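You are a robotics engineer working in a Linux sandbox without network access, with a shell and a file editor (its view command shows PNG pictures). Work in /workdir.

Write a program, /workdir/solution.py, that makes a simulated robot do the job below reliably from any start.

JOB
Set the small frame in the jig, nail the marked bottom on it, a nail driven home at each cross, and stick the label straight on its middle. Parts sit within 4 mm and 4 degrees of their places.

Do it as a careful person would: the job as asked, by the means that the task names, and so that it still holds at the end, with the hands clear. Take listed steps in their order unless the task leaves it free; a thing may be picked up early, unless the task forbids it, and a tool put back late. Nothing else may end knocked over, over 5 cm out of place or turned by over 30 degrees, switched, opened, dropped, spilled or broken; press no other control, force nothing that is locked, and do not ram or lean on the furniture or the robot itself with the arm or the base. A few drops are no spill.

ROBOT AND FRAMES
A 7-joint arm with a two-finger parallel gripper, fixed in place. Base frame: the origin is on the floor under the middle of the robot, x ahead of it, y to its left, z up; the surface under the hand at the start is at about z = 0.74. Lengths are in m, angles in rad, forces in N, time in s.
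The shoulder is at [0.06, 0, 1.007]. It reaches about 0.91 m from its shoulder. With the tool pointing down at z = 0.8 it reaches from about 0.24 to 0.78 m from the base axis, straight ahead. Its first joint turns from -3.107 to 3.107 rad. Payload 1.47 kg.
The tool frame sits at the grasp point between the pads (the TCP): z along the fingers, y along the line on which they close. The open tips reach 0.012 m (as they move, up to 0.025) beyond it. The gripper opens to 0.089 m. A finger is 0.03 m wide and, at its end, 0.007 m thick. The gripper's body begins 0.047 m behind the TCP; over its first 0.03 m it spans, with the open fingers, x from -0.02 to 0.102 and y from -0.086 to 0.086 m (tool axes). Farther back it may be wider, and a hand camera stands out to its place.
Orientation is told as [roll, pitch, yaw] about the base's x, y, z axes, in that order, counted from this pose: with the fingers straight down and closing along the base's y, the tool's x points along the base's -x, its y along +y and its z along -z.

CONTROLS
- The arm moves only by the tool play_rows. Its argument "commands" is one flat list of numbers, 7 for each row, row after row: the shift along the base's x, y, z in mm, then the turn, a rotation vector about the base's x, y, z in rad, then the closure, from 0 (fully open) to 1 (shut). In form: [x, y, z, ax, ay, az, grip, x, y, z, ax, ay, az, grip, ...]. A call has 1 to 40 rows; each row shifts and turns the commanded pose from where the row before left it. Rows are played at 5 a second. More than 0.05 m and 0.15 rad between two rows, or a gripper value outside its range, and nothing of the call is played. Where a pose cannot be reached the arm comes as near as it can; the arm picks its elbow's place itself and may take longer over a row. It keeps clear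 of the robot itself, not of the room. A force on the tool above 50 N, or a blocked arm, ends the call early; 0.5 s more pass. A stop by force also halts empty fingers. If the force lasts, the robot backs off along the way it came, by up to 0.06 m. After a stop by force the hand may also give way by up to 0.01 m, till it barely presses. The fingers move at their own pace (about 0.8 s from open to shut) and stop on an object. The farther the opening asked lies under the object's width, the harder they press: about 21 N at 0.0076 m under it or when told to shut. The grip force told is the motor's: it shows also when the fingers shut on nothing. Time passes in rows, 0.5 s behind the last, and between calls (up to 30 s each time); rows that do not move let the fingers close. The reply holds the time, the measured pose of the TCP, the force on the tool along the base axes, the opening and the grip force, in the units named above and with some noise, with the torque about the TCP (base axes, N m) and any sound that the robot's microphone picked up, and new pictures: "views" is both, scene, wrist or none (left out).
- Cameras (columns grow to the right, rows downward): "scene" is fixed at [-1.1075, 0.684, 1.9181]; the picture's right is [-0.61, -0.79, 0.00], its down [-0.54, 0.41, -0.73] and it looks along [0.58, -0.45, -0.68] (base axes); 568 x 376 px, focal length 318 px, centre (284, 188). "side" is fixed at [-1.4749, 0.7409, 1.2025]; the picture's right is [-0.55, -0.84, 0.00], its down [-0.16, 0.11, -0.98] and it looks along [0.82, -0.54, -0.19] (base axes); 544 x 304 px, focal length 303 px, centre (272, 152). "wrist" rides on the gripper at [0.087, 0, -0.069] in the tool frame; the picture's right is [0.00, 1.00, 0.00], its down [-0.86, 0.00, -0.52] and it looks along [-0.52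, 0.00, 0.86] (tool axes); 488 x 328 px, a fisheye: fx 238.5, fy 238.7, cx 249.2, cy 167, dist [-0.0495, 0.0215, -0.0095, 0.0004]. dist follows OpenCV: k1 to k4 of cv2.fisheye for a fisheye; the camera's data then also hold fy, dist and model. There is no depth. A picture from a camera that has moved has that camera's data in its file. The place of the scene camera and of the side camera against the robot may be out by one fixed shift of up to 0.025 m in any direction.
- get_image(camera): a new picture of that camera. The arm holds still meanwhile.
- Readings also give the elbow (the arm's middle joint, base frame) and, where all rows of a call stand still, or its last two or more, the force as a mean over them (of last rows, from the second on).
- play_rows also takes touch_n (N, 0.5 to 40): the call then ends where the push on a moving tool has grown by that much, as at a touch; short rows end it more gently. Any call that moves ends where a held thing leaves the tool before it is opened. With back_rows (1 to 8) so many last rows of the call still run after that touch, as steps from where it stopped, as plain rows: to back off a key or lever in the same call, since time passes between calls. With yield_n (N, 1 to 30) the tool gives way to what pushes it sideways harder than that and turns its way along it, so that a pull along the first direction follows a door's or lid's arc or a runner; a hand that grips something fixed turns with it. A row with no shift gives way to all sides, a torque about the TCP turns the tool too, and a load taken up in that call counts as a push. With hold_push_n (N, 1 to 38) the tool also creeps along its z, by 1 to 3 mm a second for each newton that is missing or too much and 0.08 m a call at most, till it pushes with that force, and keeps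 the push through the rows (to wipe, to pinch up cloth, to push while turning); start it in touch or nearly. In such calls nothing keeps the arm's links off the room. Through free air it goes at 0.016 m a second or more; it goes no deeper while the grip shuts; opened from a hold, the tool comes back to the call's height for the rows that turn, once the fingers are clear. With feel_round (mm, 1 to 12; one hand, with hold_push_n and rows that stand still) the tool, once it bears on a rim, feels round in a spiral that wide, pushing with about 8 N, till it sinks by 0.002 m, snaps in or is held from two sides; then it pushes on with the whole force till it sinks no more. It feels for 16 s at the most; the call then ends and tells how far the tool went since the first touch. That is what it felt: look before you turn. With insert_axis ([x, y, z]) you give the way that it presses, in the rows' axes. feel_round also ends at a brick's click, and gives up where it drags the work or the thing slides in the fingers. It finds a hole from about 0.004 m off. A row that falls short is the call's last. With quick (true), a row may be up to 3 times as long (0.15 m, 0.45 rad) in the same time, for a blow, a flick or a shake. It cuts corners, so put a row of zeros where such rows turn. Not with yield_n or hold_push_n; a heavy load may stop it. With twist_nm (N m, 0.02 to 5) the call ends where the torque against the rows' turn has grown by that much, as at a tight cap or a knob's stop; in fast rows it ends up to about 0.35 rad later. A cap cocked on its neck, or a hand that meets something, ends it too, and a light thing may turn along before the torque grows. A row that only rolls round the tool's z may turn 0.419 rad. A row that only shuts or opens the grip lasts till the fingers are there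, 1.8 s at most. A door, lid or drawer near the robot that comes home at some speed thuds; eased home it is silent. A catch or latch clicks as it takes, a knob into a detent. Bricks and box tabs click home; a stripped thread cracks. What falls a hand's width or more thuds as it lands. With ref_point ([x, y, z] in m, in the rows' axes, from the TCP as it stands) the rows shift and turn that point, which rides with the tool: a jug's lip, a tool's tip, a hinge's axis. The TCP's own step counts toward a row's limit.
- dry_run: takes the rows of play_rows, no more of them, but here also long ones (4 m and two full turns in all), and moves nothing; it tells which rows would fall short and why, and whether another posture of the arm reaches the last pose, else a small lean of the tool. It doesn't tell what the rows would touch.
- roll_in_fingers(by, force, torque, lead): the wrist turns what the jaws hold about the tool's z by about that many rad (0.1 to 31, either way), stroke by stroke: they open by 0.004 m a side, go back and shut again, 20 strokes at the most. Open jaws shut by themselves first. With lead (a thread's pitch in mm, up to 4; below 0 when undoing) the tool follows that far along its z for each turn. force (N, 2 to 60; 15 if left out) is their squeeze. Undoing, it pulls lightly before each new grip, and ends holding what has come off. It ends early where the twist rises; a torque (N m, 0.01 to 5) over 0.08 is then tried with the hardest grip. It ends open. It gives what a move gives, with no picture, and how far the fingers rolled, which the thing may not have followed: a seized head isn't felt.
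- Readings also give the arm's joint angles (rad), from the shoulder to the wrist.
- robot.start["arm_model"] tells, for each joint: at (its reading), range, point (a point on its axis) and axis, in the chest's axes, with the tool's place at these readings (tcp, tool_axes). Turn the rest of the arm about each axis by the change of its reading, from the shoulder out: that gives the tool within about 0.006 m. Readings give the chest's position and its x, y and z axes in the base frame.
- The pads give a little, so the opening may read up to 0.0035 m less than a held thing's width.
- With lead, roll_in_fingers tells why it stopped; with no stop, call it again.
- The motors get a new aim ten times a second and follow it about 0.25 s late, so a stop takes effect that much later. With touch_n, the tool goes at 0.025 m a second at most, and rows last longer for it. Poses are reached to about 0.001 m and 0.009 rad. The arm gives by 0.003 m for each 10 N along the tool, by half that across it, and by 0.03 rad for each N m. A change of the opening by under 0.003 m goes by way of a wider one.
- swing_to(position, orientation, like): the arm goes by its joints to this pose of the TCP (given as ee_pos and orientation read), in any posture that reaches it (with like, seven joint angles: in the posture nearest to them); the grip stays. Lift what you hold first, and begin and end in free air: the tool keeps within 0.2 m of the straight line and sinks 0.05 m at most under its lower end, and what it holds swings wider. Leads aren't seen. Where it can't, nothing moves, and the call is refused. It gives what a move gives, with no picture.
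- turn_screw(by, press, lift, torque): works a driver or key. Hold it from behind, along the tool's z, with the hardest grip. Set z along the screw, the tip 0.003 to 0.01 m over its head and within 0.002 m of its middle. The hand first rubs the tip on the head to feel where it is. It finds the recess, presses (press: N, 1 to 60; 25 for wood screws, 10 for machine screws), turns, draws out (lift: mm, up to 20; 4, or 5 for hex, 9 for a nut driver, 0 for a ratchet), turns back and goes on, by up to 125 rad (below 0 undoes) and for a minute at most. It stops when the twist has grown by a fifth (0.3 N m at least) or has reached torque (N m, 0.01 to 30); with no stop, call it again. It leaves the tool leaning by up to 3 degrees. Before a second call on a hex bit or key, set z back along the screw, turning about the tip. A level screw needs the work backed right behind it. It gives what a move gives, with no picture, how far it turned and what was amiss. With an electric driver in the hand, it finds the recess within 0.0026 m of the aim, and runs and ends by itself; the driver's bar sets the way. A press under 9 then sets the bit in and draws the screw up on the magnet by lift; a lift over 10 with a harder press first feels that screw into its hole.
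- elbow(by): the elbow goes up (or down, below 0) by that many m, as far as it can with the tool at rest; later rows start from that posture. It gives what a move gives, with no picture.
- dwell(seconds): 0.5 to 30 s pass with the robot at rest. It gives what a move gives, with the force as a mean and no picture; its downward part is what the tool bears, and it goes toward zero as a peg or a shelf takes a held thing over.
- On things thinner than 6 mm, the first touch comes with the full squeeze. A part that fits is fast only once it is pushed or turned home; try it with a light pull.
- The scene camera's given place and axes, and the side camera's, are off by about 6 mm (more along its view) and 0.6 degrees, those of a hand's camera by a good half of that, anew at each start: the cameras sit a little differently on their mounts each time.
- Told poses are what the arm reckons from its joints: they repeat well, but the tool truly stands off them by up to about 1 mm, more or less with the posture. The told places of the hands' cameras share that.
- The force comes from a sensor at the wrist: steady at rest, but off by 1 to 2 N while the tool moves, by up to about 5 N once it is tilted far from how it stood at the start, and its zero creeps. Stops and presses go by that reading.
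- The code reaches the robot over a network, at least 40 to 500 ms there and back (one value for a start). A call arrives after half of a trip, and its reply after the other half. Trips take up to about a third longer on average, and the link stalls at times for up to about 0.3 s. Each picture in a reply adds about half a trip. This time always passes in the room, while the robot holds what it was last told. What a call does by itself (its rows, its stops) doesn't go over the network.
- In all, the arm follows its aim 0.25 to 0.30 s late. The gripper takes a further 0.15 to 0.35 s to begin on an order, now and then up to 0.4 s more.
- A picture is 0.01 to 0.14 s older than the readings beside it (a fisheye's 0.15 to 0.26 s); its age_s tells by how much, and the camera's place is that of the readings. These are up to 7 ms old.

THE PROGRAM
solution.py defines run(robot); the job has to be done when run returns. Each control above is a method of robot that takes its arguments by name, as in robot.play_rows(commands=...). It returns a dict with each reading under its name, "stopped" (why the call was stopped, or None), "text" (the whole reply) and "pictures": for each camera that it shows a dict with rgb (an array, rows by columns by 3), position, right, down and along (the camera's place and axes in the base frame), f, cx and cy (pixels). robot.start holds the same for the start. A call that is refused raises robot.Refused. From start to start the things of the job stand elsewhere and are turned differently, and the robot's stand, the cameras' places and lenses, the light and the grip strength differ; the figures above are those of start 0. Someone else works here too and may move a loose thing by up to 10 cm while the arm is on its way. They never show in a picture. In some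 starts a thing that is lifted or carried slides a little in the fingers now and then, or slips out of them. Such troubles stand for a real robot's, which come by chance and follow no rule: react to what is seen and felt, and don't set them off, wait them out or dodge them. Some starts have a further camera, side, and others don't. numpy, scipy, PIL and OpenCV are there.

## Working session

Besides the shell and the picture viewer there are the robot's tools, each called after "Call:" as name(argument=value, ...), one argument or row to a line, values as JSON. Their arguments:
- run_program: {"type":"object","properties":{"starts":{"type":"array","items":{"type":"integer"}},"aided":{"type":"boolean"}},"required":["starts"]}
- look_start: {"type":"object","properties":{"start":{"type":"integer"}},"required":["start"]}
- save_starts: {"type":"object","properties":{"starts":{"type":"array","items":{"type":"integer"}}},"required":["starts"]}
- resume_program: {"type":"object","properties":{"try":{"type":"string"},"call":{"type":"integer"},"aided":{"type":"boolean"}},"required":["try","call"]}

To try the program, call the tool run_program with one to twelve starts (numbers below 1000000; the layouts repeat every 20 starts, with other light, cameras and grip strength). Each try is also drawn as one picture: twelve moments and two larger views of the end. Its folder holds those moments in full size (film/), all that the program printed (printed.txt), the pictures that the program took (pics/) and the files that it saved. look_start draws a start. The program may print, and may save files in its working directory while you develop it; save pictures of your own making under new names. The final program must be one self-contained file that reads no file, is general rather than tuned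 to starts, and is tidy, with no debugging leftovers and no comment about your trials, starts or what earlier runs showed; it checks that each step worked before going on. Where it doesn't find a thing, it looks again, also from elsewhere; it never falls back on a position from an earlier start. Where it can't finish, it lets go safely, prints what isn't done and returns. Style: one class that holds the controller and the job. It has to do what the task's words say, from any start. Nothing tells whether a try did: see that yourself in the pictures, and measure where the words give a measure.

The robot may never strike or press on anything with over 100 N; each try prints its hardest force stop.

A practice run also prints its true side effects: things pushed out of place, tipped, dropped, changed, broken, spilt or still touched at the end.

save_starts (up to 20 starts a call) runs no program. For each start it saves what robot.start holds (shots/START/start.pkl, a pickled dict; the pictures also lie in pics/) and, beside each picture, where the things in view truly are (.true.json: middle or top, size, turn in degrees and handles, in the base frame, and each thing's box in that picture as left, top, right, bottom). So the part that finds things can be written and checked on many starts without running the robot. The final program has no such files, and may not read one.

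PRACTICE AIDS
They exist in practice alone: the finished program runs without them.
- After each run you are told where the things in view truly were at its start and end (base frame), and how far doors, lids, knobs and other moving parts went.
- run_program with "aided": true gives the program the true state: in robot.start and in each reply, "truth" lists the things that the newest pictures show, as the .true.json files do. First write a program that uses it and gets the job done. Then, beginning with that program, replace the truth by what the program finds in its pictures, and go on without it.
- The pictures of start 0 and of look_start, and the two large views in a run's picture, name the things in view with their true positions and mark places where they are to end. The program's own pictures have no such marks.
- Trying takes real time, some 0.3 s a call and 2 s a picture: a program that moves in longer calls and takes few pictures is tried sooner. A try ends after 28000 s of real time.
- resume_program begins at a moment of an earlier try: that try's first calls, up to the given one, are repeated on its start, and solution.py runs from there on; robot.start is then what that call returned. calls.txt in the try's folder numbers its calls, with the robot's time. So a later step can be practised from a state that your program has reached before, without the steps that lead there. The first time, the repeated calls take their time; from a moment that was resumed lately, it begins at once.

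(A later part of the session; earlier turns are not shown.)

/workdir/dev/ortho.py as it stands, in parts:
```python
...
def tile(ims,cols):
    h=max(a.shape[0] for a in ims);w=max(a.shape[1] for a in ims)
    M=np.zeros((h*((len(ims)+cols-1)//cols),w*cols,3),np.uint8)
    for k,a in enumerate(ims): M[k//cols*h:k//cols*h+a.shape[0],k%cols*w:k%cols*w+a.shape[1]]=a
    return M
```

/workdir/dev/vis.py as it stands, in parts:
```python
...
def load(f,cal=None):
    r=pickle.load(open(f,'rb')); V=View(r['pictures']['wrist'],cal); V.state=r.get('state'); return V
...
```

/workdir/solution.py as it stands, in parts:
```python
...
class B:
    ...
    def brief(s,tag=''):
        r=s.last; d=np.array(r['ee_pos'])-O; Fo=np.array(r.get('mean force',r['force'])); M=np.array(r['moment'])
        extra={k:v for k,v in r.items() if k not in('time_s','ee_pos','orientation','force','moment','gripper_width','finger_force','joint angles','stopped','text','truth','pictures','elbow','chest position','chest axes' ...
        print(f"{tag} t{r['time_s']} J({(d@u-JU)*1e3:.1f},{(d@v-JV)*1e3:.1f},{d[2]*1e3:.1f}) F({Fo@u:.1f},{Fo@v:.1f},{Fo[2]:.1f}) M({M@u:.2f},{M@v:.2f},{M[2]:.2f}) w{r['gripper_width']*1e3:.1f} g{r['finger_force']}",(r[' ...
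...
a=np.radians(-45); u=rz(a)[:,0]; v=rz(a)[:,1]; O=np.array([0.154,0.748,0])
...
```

View /tmp/a.png

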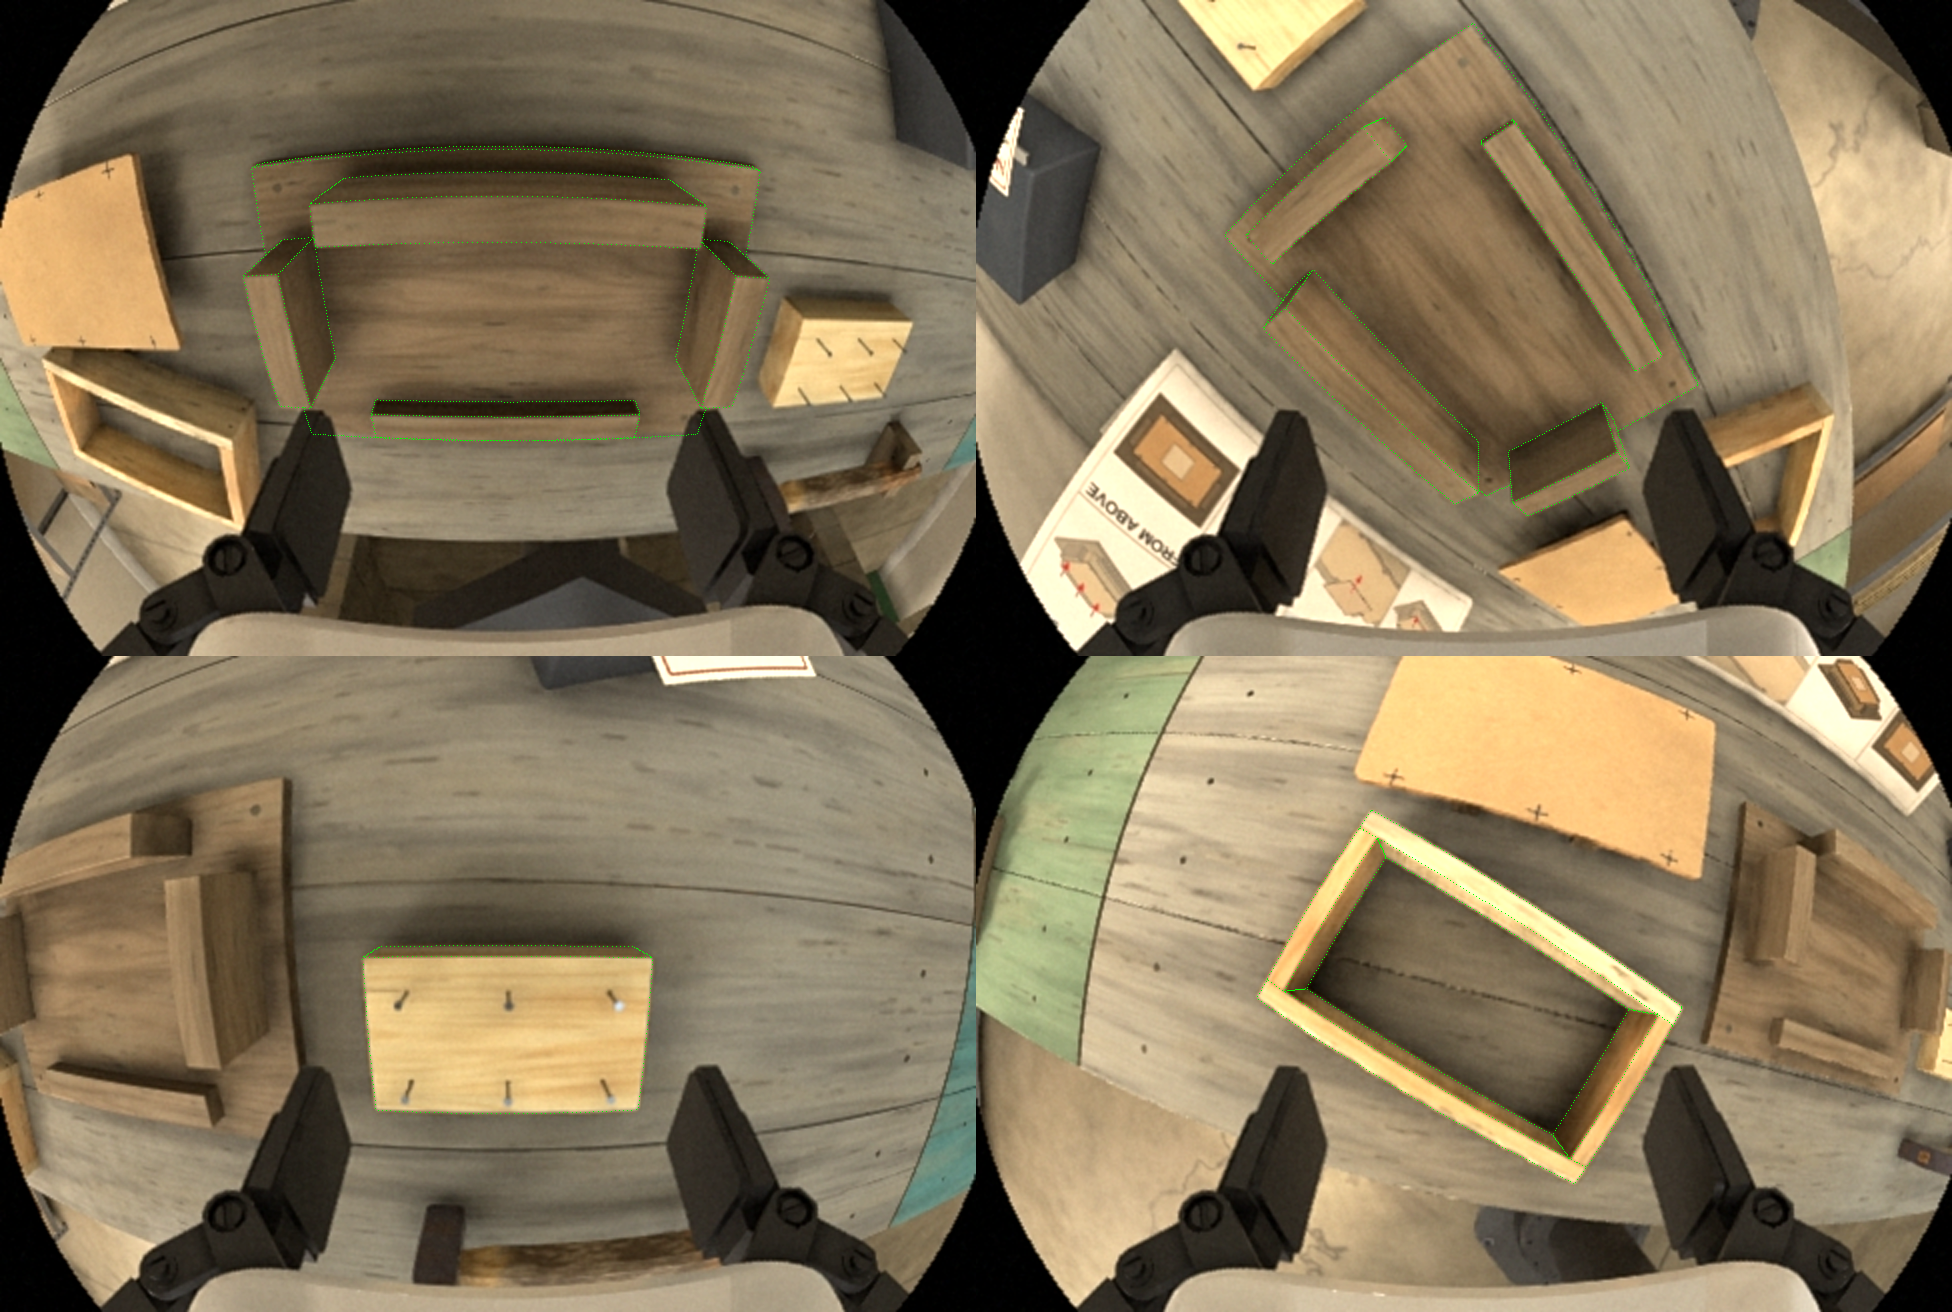

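```bash
mkdir -p /workdir/src; cd /workdir/src; cat > a_head.py <<'EOF'
"""Nails the bottom of a small tray onto its frame in a jig, and labels it.

Lengths are in m, angles in rad, forces in N. A pose is a pair (position, axes), with the axes
as the columns of a matrix. A part's x runs along its long side and its y away from the robot.
"""
from types import SimpleNamespace

import cv2
import numpy as np
from scipy.optimize import least_squares
from scipy.spatial.transform import Rotation

UP = np.array([0.0, 0.0, 1.0])
TOOL_DOWN = np.diag([-1.0, 1.0, -1.0])
FULL_OPENING = 0.0888
FINGERTIP = 0.0232                          # how far nearly shut fingers reach beyond the TCP
CAMERA_PLACE = np.array([0.087, 0.0, -0.069])
CAMERA_AXES = np.array([[0.0, 1.0, 0.0], [-0.856, 0.0, -0.517], [-0.517, 0.0, 0.856]]).T
WARM, BRIGHT, PALE = np.array([[1.0, 0.0, -1.0], [1 / 3, 1 / 3, 1 / 3], [1.0, 1 / 3, -1 / 3]])


def rim_marks(x, y, band):
    """Pairs of rectangles (x0, x1, y0, y1), just inside and just outside each side of a part."""
    ends = [((s * (x - band), s * x, -y, y), (s * x, s * (x + band), -y, y)) for s in (1, -1)]
    sides = [((-x, x, s * (y - band), s * y), (-x, x, s * y, s * (y + band))) for s in (1, -1)]
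    return ends + sides


# Each part: its boxes (x0, x1, y0, y1, z0, z1) about the middle of its top, the height of that
# top over the bench, and marks: the first rectangle of each pair has more of its colour.
JIG = SimpleNamespace(
    name="jig", height=0.012, colour=WARM, contrast=0.08, marks=rim_marks(0.14, 0.095, 0.02),
    boxes=[(-0.14, 0.14, -0.0964, 0.0937, -0.012, 0),
           (-0.085, 0.085, 0.062, 0.082, 0, 0.0497), (-0.085, 0.085, -0.082, -0.062, 0, 0.0148),
           (0.1065, 0.1265, -0.0292, 0.0499, 0, 0.0497),
           (-0.1265, -0.1065, -0.0292, 0.0499, 0, 0.0497)])
FRAME = SimpleNamespace(
    name="frame", height=0.046, colour=PALE, contrast=0.12,
    marks=rim_marks(0.1055, 0.061, 0.012)
    + [(wall, (-0.06, 0.06, -0.02, 0.02)) for wall, _ in rim_marks(0.1055, 0.061, 0.012)],
    boxes=[(-0.1055, 0.1055, 0.049, 0.061, -0.046, 0), (-0.1055, 0.1055, -0.061, -0.049, -0.046, 0),
           (0.0935, 0.1055, -0.049, 0.049, -0.046, 0), (-0.1055, -0.0935, -0.049, 0.049, -0.046, 0)])
BOTTOM = SimpleNamespace(
    name="bottom", height=0.051, colour=PALE, contrast=0.15,
    marks=rim_marks(0.105, 0.0605, 0.012)
    + [((-0.06, 0.06, -0.02, 0.02), beside) for _, beside in rim_marks(0.105, 0.0605, 0.012)],
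    boxes=[(-0.105, 0.105, -0.0605, 0.0605, -0.006, 0)])
BLOCK = SimpleNamespace(
    name="nail block", height=0.030, colour=PALE, contrast=0.15,
    marks=rim_marks(0.06, 0.035, 0.016), boxes=[(-0.06, 0.06, -0.035, 0.035, -0.030, 0)])
LABEL = SimpleNamespace(
    name="label", height=0.0758, colour=BRIGHT, contrast=0.3,
    marks=rim_marks(0.035, 0.03, 0.012)
    + [((-0.03, 0.03, -0.025, 0.025), (-0.05, 0.05, 0.04, 0.1))],
    boxes=[(-0.035, 0.035, -0.03, 0.03, 0, 0)])
EOF
cat > b_geom.py <<'EOF'


def turn(axis, angle=1.0):
    return Rotation.from_rotvec(np.asarray(axis) * angle).as_matrix()


def turn_between(start, end):
    return Rotation.from_matrix(end @ start.T).as_rotvec()


def heading(direction):
    return np.arctan2(direction[1], direction[0])


def level(yaw):
    """The level unit vector with this heading."""
    return np.array([np.cos(yaw), np.sin(yaw), 0.0])


def pointing_down(yaw, pitch=0.0):
    """Tool axes with the camera toward yaw and the fingers pitched from straight down that way."""
    return turn(UP, yaw + np.pi) @ turn([0, 1, 0], pitch) @ TOOL_DOWN


def pointing_along(yaw, dip, camera_side):
    """Tool axes with one finger over the other, pointing toward yaw and dipping by dip."""
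    z = np.cos(dip) * level(yaw) - np.sin(dip) * UP
    x = camera_side * level(yaw + np.pi / 2)
    return np.array([x, np.cross(z, x), z]).T


def at(pose, x=0.0, y=0.0, z=0.0):
    """The point with these coordinates in a pose."""
    return pose[0] + pose[1] @ [x, y, z]


def within(pose, point):
    """The coordinates of a point in a pose."""
    return (point - pose[0]) @ pose[1]


def make_view(picture, opening, mount):
    """A wrist picture with its camera's model and a mask that leaves out the gripper."""
    left, _, right = np.linalg.svd(np.array([picture[k] for k in ("right", "down", "along")]).T)
    rgb = np.asarray(picture["rgb"], np.float32)
    view = SimpleNamespace(
        told=(np.array(picture["position"], float), left @ right), dist=np.array(picture["dist"]),
        focal=np.array([picture["f"], picture["fy"]]),
        centre=np.array([picture["cx"], picture["cy"]]) - 0.5,
        image=cv2.GaussianBlur(np.log(rgb + 12), (0, 0), 0.6), pose=(CAMERA_PLACE, CAMERA_AXES))
    view.free = np.zeros(rgb.shape[:2], np.uint8)
    cv2.circle(view.free, tuple(int(c) for c in view.centre), int(0.97 * view.focal[0]), 1, -1)
    view.free[:2] = view.free[int(view.centre[1] + 0.52 * view.focal[1]):] = 0
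    tip = 0.028 - 0.011 * (opening / FULL_OPENING) ** 2
    outline = [(-0.003, tip), (0.011, tip), (0.03, -0.015), (0.055, -0.05), (-0.008, -0.05)]
    for side in (1, -1):
        corners = [(x, side * (opening / 2 + y), z) for x in (-0.017, 0.017) for y, z in outline]
        cv2.fillConvexPoly(view.free, cv2.convexHull(project(view, corners).astype(np.int32)), 0)
    remount(view, mount)
    return view


def remount(view, mount):
    """Corrects the camera's told pose by a shift and a turn in its own axes."""
    view.pose = (at(view.told, *mount[:3]), view.told[1] @ turn(mount[3:]))


def project(view, points):
    local = within(view.pose, np.asarray(points))
    across = np.hypot(local[..., 0], local[..., 1]) + 1e-12
    angle = np.minimum(np.arctan2(across, local[..., 2]), 1.4)
    radius = angle * np.polyval([*view.dist[::-1], 1], angle ** 2)
    return local[..., :2] * (radius / across)[..., None] * view.focal + view.centre


def pick(image, pixels, method=cv2.INTER_CUBIC):
    pixels = pixels.astype(np.float32)
    return cv2.remap(image, pixels[..., 0], pixels[..., 1], method)


def top_view(views, pose, reach, pitch):
    """The log colours on the plane of a pose, out to reach, and where any view shows them."""
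    steps = np.arange(-round(reach / pitch), round(reach / pitch) + 1) * pitch
    points = pose[0] + steps[None, :, None] * pose[1][:, 0] + steps[:, None, None] * pose[1][:, 1]
    total = weights = 0
    for view in views:
        pixels = project(view, points)
        weight = pick(view.free, pixels, cv2.INTER_NEAREST) / np.linalg.norm(
            points - view.pose[0], axis=-1) ** 8
        total = total + pick(view.image, pixels) * weight[..., None]
        weights = weights + weight
    return (total / (weights[..., None] + 1e-12)).astype(np.float32), weights > 0, points


def search(views, part, centre, reach, facing):
    """The level pose within reach of centre, at its height, where a part's marks show best."""
    pitch = 0.004 if reach > 0.2 else 0.002
    margin = round(0.17 / pitch)
    colours, seen, points = top_view(views, (centre, np.eye(3)), reach + 0.17, pitch)
    layers = np.dstack([colours @ part.colour, seen]).astype(np.float32)
    size = len(seen)
    inner = np.arange(margin, size - margin)
    best = (part.contrast, None)
    for yaw in facing + np.arange(-0.5, 0.5, 1 / 60) * np.pi:
        warp = cv2.getRotationMatrix2D((size // 2, size // 2), np.degrees(yaw), 1)
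        sums = cv2.integral(cv2.warpAffine(layers, warp, (size, size)))

        def mean(rectangle):
            (x0, x1), (y0, y1) = np.sort(np.round(np.reshape(rectangle, (2, 2)) / pitch + 0.499))
            corner = [sums[inner[0] + int(y):, inner[0] + int(x):][:len(inner), :len(inner)]
                      for y in (y0, y1) for x in (x0, x1)]
            value, count = np.moveaxis(corner[0] - corner[1] - corner[2] + corner[3], -1, 0)
            return np.where(count > 0.5 * (x1 - x0) * (y1 - y0), value / (count + 1e-6), np.nan)

        contrasts = np.array([mean(more) - mean(less) for more, less in part.marks])
        score = np.nan_to_num(np.minimum(contrasts, 2 * contrasts.min(0)).mean(0))
        row, column = np.unravel_index(np.argmax(score), score.shape)
        if score[row, column] > best[0]:
            offset = (np.array([inner[column], inner[row], size // 2]) - size // 2) * pitch
            best = (score[row, column], (centre + turn(UP, yaw) @ offset, turn(UP, yaw)))
    return best[1]


def edge_points(boxes):
    """Points along all edges of the boxes, and the direction of the edge at each."""
    points, directions = [], []
    for box in np.reshape(boxes, (-1, 3, 2)):
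        for axis in range(3):
            count = int((box[axis, 1] - box[axis, 0]) / 0.003)
            spans = [np.unique(span) for span in box]
            spans[axis] = np.linspace(*box[axis], count + 2)[1:-1]
            points.append(np.stack(np.meshgrid(*spans), -1).reshape(-1, 3))
            directions.append(np.tile(np.eye(3)[axis], (len(points[-1]), 1)))
    return np.vstack(points), np.vstack(directions)


def in_sight(points, eye, boxes):
    rays = eye - points + 1e-9
    clear = np.ones(len(points), bool)
    for box in np.reshape(boxes, (-1, 3, 2)):
        if np.ptp(box, axis=1).min() > 0:
            low, high = (box[:, 0] + 2e-4 - points) / rays, (box[:, 1] - 2e-4 - points) / rays
            clear &= np.maximum(np.minimum(low, high).max(1), 0) >= np.maximum(low, high).min(1)
    return clear


def find_edges(view, points, directions, reach):
    """For each model point: the pixel of the nearest strong edge, its normal and its strength."""
    pixels = project(view, points)
    along = project(view, points + 0.001 * directions) - pixels
    length = np.linalg.norm(along, axis=1)
    along /= length[:, None] + 1e-9
    normal = along[:, ::-1] * [1, -1]
    steps = np.arange(-reach - 0.5, reach + 0.51, 0.25)
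    lines = pixels[:, None] + normal[:, None] * steps[None, :, None]
    profile = sum(pick(view.image, lines + k * along[:, None]) for k in (-1, 0, 1)) / 3
    slope, steps = np.linalg.norm(profile[:, 4:] - profile[:, :-4], axis=2), steps[2:-2]
    peak = np.argmax(slope * np.exp(-0.5 * (steps / reach) ** 2), axis=1)
    inside = np.clip(peak, 1, len(steps) - 2)
    before, top, after = (slope[np.arange(len(peak)), inside + k] for k in (-1, 0, 1))
    fraction = np.clip(0.5 * (before - after) / np.minimum(before + after - 2 * top, -1e-6), -1, 1)
    usable = pick(view.free, lines, cv2.INTER_NEAREST).all(1) & (length > 0.25)
    edge = pixels + normal * (steps[inside] + 0.25 * fraction)[:, None]
    return edge, normal, np.where(peak == inside, top, 0), usable


def fit(views, part, pose, freedoms="xyw", reaches=(8, 5, 3, 2, 1.5), mount=None):
    """Fits a part's edges to the pictures. Freedoms: shifts x, y, z and turns u, v, w about them.

    Returns the pose, the share of the edges in sight that agree with it, and the camera's mount,
    which is fitted as well if one is given.
    """
    points, directions = edge_points(part.boxes)
    chosen = ["xyzuvw".index(freedom) for freedom in freedoms]

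    def place(values):
        change = np.zeros(6)
        change[chosen] = values[:len(chosen)]
        if mount is not None:
            for view in views:
                remount(view, mount + values[len(chosen):])
        return at(pose, *change[:3]), pose[1] @ turn(change[3:])

    def misses(values):
        position, axes = place(values)
        return np.concatenate([
            ((project(view, position + model @ axes.T) - edge) * normal).sum(1)
            for view, model, edge, normal, _ in found])

    values = np.zeros(len(chosen) + (0 if mount is None else 6))
    for reach in reaches:
        position, axes = place(values)
        found, expected = [], 0
        for view in views:
            shown = in_sight(points, within((position, axes), view.pose[0]), part.boxes)
            edge, normal, strength, usable = find_edges(
                view, position + points[shown] @ axes.T, directions[shown] @ axes.T, reach)
            kept = usable & (strength > 0.05)
            found.append((view, points[shown][kept], edge[kept], normal[kept], strength[kept]))
            expected += usable.sum()
        weights = np.minimum(np.concatenate([entry[-1] for entry in found]) / 0.25, 1)
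        if len(weights) < 20:
            return pose, 0.0, mount
        values = least_squares(lambda v: np.r_[misses(v) * weights, 10 * v], values, loss="cauchy",
                               f_scale=0.2 * reach, x_scale=0.001, max_nfev=15).x
    share = (np.abs(misses(values)) < 0.8).sum() / expected
    return place(values), share, None if mount is None else mount + values[len(chosen):]
EOF
cat > c_motion.py <<'EOF'


class Trouble(Exception):
    """A step of the job could not be done."""


class TrayJob:
    """The arm's controller and the steps of the job."""

    def __init__(self, robot):
        self.robot = robot
        self.reply = robot.start
        self.model = {key: np.array(value) for key, value in robot.start["arm_model"].items()}
        self.chest = np.array(robot.start["chest position"])
        self.shoulder = self.chest + self.model["point"][0]
        self.aim = self.tool()
        self.closure = 0.0
        self.mount = np.zeros(6)
        self.bench = 0.74
        self.jig = None
        self.overview = []

    # Readings and moves

    def tool(self):
        axes = Rotation.from_euler("xyz", self.reply["orientation"]).as_matrix() @ TOOL_DOWN
        return np.array(self.reply["ee_pos"]), axes

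    def force(self):
        return np.array(self.reply.get("mean force", self.reply["force"]))

    def opening(self):
        return self.reply["gripper_width"]

    def outward(self, point):
        """The heading from the shoulder to a point."""
        return heading(point - self.shoulder)

    def rows(self, poses, step):
        """The rows that lead from the commanded pose through these poses."""
        rows, (position, axes) = [], self.aim
        for pose in poses:
            shift, rotation = pose[0] - position, turn_between(axes, pose[1])
            count = int(max(np.linalg.norm(shift) / step, np.linalg.norm(rotation) / 0.14)) + 1
            rows += [[*(1000 * shift / count), *(rotation / count), self.closure]] * count
            position, axes = pose
        return rows

    def follow(self, poses, step=0.045, rest=0, **options):
        """Moves through poses, then rests for some rows. Tells whether nothing stopped it."""
        rows = self.rows(poses, step) + [[0, 0, 0, 0, 0, 0, self.closure]] * rest
        for first in range(0, len(rows), 40):
            commands = [float(value) for row in rows[first:first + 40] for value in row]
            self.reply = self.robot.play_rows(commands=commands, **options)
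            if self.reply["stopped"]:
                self.aim = self.tool()
                return False
        self.aim = poses[-1] if poses else self.aim
        return True

    def move(self, position, axes=None, **options):
        return self.follow([(position, self.aim[1] if axes is None else axes)], **options)

    def shift(self, by, **options):
        return self.move(self.aim[0] + by, **options)

    def rest(self, rows=3):
        self.follow([], rest=rows)

    def settle(self, position, axes=None, step=0.02):
        """Moves to a pose in free air and takes out what the arm is left off by."""
        axes = self.aim[1] if axes is None else axes
        self.move(position, axes, step=step, rest=1)
        for _ in range(2):
            if (np.linalg.norm(self.tool()[0] - position) > 0.0004
                    or np.linalg.norm(turn_between(self.tool()[1], axes)) > 0.004):
                self.aim = self.tool()
                self.move(position, axes, rest=1)
        if np.linalg.norm(self.tool()[0] - position) > 0.004:
            raise Trouble("the arm does not reach where it has to go")

    def travel(self, position, axes=None, height=0.15):
        """Goes up to a height over the bench, across, and down to a pose."""
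        axes = self.aim[1] if axes is None else axes
        here = self.aim[0]
        top = max(self.bench + height, min(here[2], position[2]))
        start, end = (np.r_[point[:2], max(point[2], top)] for point in (here, position))
        return self.follow([(start, self.aim[1]), (end, axes), (position, axes)], rest=2)

    def fingers(self, opening):
        """Sets the opening, and waits until the fingers are there or press on something."""
        self.closure = 1 - opening / FULL_OPENING
        self.rest(1)
        for _ in range(5):
            before = self.opening()
            self.rest(2)
            steady = abs(self.opening() - before) < 0.0006
            if steady and (abs(self.opening() - opening) < 0.002 or self.reply["finger_force"] > 12):
                return

    # Postures

    def joints_for(self, pose, joints):
        """Joint angles near the given ones that reach a pose, or None."""
        model = self.model
        for _ in range(40):
            origin, axes, pivots, hinges = self.chest, np.eye(3), [], []
            for point, axis, angle in zip(model["point"], model["axis"], joints - model["at"]):
                pivots.append(origin + axes @ point)
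                hinges.append(axes @ axis)
                axes = axes @ turn(axis, angle)
                origin = pivots[-1] - axes @ point
            tcp = origin + axes @ model["tcp"]
            error = np.r_[pose[0] - tcp, 0.3 * turn_between(axes @ model["tool_axes"].T, pose[1])]
            if np.linalg.norm(error) < 0.001:
                return joints
            jacobian = np.vstack([np.cross(hinges, tcp - pivots).T, 0.3 * np.transpose(hinges)])
            change = jacobian.T @ np.linalg.solve(jacobian @ jacobian.T + 1e-4 * np.eye(6), error)
            joints = np.clip(joints + change / max(1, np.abs(change).max() / 0.3), *model["range"].T)
        return None

    def swing(self, pose, joints):
        angles = Rotation.from_matrix(pose[1] @ TOOL_DOWN).as_euler("xyz")
        self.reply = self.robot.swing_to(position=pose[0].tolist(), orientation=angles.tolist(),
                                         like=joints.tolist())
        self.aim = self.tool()

    def stand_upright(self, yaw):
        """Swings, high over the bench, to the posture for working from above toward yaw."""
        self.move(np.r_[self.aim[0][:2], max(self.aim[0][2], self.bench + 0.2)])
        position = np.r_[(self.shoulder + 0.45 * level(yaw))[:2], self.bench + 0.3]
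        pose = (position, pointing_down(yaw))
        self.swing(pose, self.joints_for(pose, np.array([yaw, 0, 0, 1.9, 0, 1.2, 0])))

    # Looking

    def look(self):
        picture = self.robot.get_image(camera="wrist")["pictures"]["wrist"]
        return make_view(picture, self.opening(), self.mount)

    def look_at(self, point, distance, yaw, pitch):
        axes = pointing_down(yaw, pitch)
        self.travel(point - axes @ (distance * CAMERA_AXES[:, 2] + CAMERA_PLACE), axes)
        return self.look()

    def look_down_on(self, point, distance=0.4):
        return self.look_at(np.r_[point[:2], self.bench + 0.02], distance, self.outward(point), 0.55)

    def find_jig(self):
        """Finds the jig, and from views of it the bench's height and how the camera is mounted."""
        ahead = self.outward(self.aim[0])
        self.stand_upright(ahead)
        views = []
        for yaw in ahead + np.array([0, 0.5, -0.5, 1.0, -1.0]):
            centre = np.r_[(self.shoulder + 0.55 * level(yaw))[:2], self.bench + JIG.height]
            views.append(self.look_down_on(centre))
            pose = search(views, JIG, centre, 0.45, yaw - np.pi / 2)
            if pose is None:
                continue
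            if pose[1][:, 1] @ level(self.outward(pose[0])) < 0:
                pose = (pose[0], pose[1] @ turn(UP, np.pi))
            away = heading(pose[1][:, 1])
            close = [self.look_at(at(pose, z=0.02), 0.27, away + side, pitch)
                     for side, pitch in ((0, 0.6), (-1.0, 0.3), (-1.9, -0.1), (0, 0.1),
                                         (1.9, -0.1), (1.0, 0.3))]
            pose = search(close[:1], JIG, pose[0], 0.06, away - np.pi / 2) or pose
            pose, _, _ = fit(close, JIG, pose, reaches=(12, 8, 5))
            pose, share, mount = fit(close, JIG, pose, "xyzw", (6, 4, 3, 2, 1.5), self.mount)
            if share > 0.5:
                self.jig, self.mount, self.bench = pose, mount, pose[0][2] - JIG.height
                return
        raise Trouble("the jig was not found")

    def survey(self):
        """Takes pictures of the bench on both sides of the jig."""
        self.fingers(FULL_OPENING)
        self.overview = [self.look_down_on(at(self.jig, x, y))
                         for x, y in ((0.3, 0.03), (0, -0.03), (-0.28, -0.06))]
EOF
cat > proxy.py <<'EOF'


# ---- development only
import sys, pickle
np.set_printoptions(precision=4, suppress=True, linewidth=170)
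LOG = []
def log(*a):
    LOG.append(' '.join(str(x) for x in a)); open('log.txt', 'w').write('\n'.join(LOG) + '\n')
LOW = {'follow','move','shift','rest','settle','travel','fingers','run','look','swing','look_at','look_down_on','<listcomp>','call','main','<module>','load','do'}
class Proxy:
    def __init__(s, robot):
        s.r = robot; s.start = robot.start; s.Refused = robot.Refused; s.job = None; s.n = 0; s.last = ''
        if 'arm_model' not in s.start:
            s.start = dict(robot.dwell(seconds=0.5)); s.start['arm_model'] = pickle.load(open('/workdir/shots/0/start.pkl', 'rb'))['arm_model']
    def rel(s, p):
        j = s.job.jig if s.job is not None and s.job.jig is not None else (np.zeros(3), np.eye(3))
        d = (np.array(p) - j[0] * [1, 1, 0]) @ j[1] * 1e3
        return f"({d[0]:.1f},{d[1]:.1f},{d[2]:.1f})", j
    def __getattr__(s, name):
        def call(**k):
            r = getattr(s.r, name)(**k); s.n += 1
            f = sys._getframe(1); who = []
            while f is not None and len(who) < 2:
                if f.f_code.co_name not in LOW and f.f_globals is globals(): who.append(f.f_code.co_name)
                f = f.f_back
            line = f"{s.n} {'<'.join(who)} "
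            if 'ee_pos' in r:
                t, j = s.rel(r['ee_pos']); F = np.array(r.get('mean force', r['force'])) @ j[1]
                line += f"t{r['time_s']:.0f} T{t} F({F[0]:.1f},{F[1]:.1f},{F[2]:.1f}) w{r['gripper_width']*1e3:.1f} g{r['finger_force']:.0f}"
                if name == 'swing_to' or r['stopped']: line += f" q{np.round(r['joint angles'],2)} {(r['stopped'] or '')[:130]}"
                if r.get('heard'): line += f" HEARD {r['heard']}"
                for t in r.get('truth', []):
                    if 'nail' in t['name'] and np.linalg.norm(np.array(t['centre']) - r['ee_pos']) < 0.06 and t['centre'][2] > 0.78: line += f" n{s.rel(t['centre'])[0]}t{t['tilt']}z{t['foot_top_z'][0]}"
            else:
                line += name + ' ' + (r.get('text', '')[:300].replace('\n', '|') if name == 'dry_run' else '')
                for t in r.get('truth', []):
                    if any(n in t['name'] for n in SHOW) and not ('nail' in t['name'] and abs(t['centre'][2] - 0.774) < 0.002):
                        j = s.rel(t['centre']); line += f" | {t['name'].split()[-1]}{j[0]} y{t['yaw']-np.degrees(heading(j[1][1][:,0])):.0f} t{t['tilt']}"
            log(line)
            return r
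        return call
SHOW = ['frame', 'bottom', 'nail', 'paper']
def pose_text(px, pose):
    t, j = px.rel(pose[0]); return f"{t} y{np.degrees(heading(pose[1][:,0])-heading(j[1][:,0])):.1f} t{np.degrees(np.arccos(min(1,pose[1][2,2]))):.1f}"
def spy(px):
    g = globals(); fit0, search0 = g['fit'], g['search']
    def fit1(views, part, *a, **k):
        r = fit0(views, part, *a, **k); log(f"   fit {part.name} {pose_text(px, r[0])} share {r[1]:.2f}", '' if r[2] is None else r[2] * 1e3); return r
    def search1(views, part, *a, **k):
        r = search0(views, part, *a, **k); log(f"   search {part.name}", r and pose_text(px, r)); return r
    g['fit'], g['search'] = fit1, search1
def start(robot):
    px = Proxy(robot); px.job = TrayJob(px); spy(px); return px.job, px
EOF
cat > /workdir/build.sh <<'EOF'
# usage: build.sh [test file]
cd /workdir/src
if [ -z "$1" ]; then cat [a-h]_*.py z_run.py > ../solution.py; else cat [a-h]_*.py proxy.py $1 > ../solution.py; fi
python3 -m py_compile ../solution.py
EOF
cat > t_survey.py <<'EOF'
def run(robot):
    job, px = start(robot)
    job.find_jig(); job.survey()
    for part in (FRAME, BOTTOM, BLOCK, LABEL):
        p = search(job.overview, part, np.r_[job.jig[0][:2], job.bench + part.height], 0.5, heading(job.jig[1][:, 0]))
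        if p: fit(job.overview, part, p)
    r = robot.dry_run(commands=[0,0,-50,0,0,0,0, 0,0,0,0,0,0.5,0]); log(r)
    r = robot.dry_run(commands=[0,0,-50,0,0,0,0, 900,0,0,0,0,0.5,0]); log(r)
EOF
bash ../build.sh t_survey.py; cat > /tmp/t.py <<'EOF'
import sys,time; sys.path.insert(0,'/workdir')
from solution import *
import json,glob
for s in range(20):
    st=pickle.load(open(f'/workdir/shots/{s}/start.pkl','rb')); v=make_view(st['pictures']['wrist'],0.0888,np.zeros(6))
    T={t['name']:t for f in glob.glob(f'/workdir/shots/{s}/pics/*.true.json') for t in json.load(open(f))['things']}
    O=np.array(T['marked bottom']['centre']); a=np.radians(T['marked bottom']['yaw']); J=O+turn(UP,a)@[0.2995,-0.0603,0]
    t=time.time(); p=search([v],JIG,np.r_[st['ee_pos'][:2],0.752],0.45,heading(st['ee_pos'])-np.pi/2)
    print(s,None if p is None else ((p[0]-J)[:2].round(3),round(np.degrees(heading(p[1][:,0])-a))),round(time.time()-t,1),T['small frame']['size'],T['marked bottom']['size'])
    if s==0: cv2.imwrite('/tmp/a.png',st['pictures']['wrist']['rgb'][...,::-1]*(0.5+1.2*v.free[...,None]))
EOF
python3 /tmp/t.py
```

```text
0 None 0.2 [0.211, 0.122, 0.046] [0.21, 0.121, 0.006]
1 (array([0.006, 0.015]), 10) 0.2 [0.211, 0.122, 0.046] [0.21, 0.121, 0.006]
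2 (array([0.003, 0.006]), 3) 0.2 [0.211, 0.122, 0.046] [0.21, 0.121, 0.006]
3 (array([-0.184,  0.255]), -18) 0.2 [0.211, 0.122, 0.046] [0.21, 0.121, 0.006]
4 (array([0.008, 0.01 ]), -1) 0.2 [0.211, 0.122, 0.046] [0.21, 0.121, 0.006]
5 None 0.2 [0.211, 0.122, 0.046] [0.21, 0.121, 0.006]
6 (array([ 0.169, -0.274]), -6) 0.2 [0.211, 0.122, 0.046] [0.21, 0.121, 0.006]
7 (array([-0.188,  0.258]), 70) 0.2 [0.211, 0.122, 0.046] [0.21, 0.121, 0.006]
8 (array([-0.019, -0.847]), 53) 0.2 [0.211, 0.122, 0.046] [0.21, 0.121, 0.006]
9 (array([0.012, 0.001]), 4) 0.2 [0.211, 0.122, 0.046] [0.21, 0.121, 0.006]
10 (array([-0.   ,  0.008]), 4) 0.2 [0.211, 0.122, 0.046] [0.21, 0.121, 0.006]
11 (array([-0.001, -0.008]), 0) 0.2 [0.211, 0.122, 0.046] [0.21, 0.121, 0.006]
12 None 0.2 [0.211, 0.122, 0.046] [0.21, 0.121, 0.006]
13 (array([-0.203,  0.281]), 75) 0.2 [0.211, 0.122, 0.046] [0.21, 0.121, 0.006]
14 (array([ 0.18 , -0.478]), -2) 0.2 [0.211, 0.122, 0.046] [0.21, 0.121, 0.006]
15 (array([0.021, 0.013]), 18) 0.2 [0.211, 0.122, 0.046] [0.21, 0.121, 0.006]
16 (array([0.02 , 0.013]), 16) 0.2 [0.211, 0.122, 0.046] [0.21, 0.121, 0.006]
17 (array([0.004, 0.008]), 4) 0.2 [0.211, 0.122, 0.046] [0.21, 0.121, 0.006]
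18 None 0.2 [0.211, 0.122, 0.046] [0.21, 0.121, 0.006]
19 (array([ 0.014, -0.001]), -1) 0.2 [0.211, 0.122, 0.046] [0.21, 0.121, 0.006][ WARN:0@0.438] global loadsave.cpp:1063 imwrite_ Unsupported depth image for selected encoder is fallbacked to CV_8U.
```

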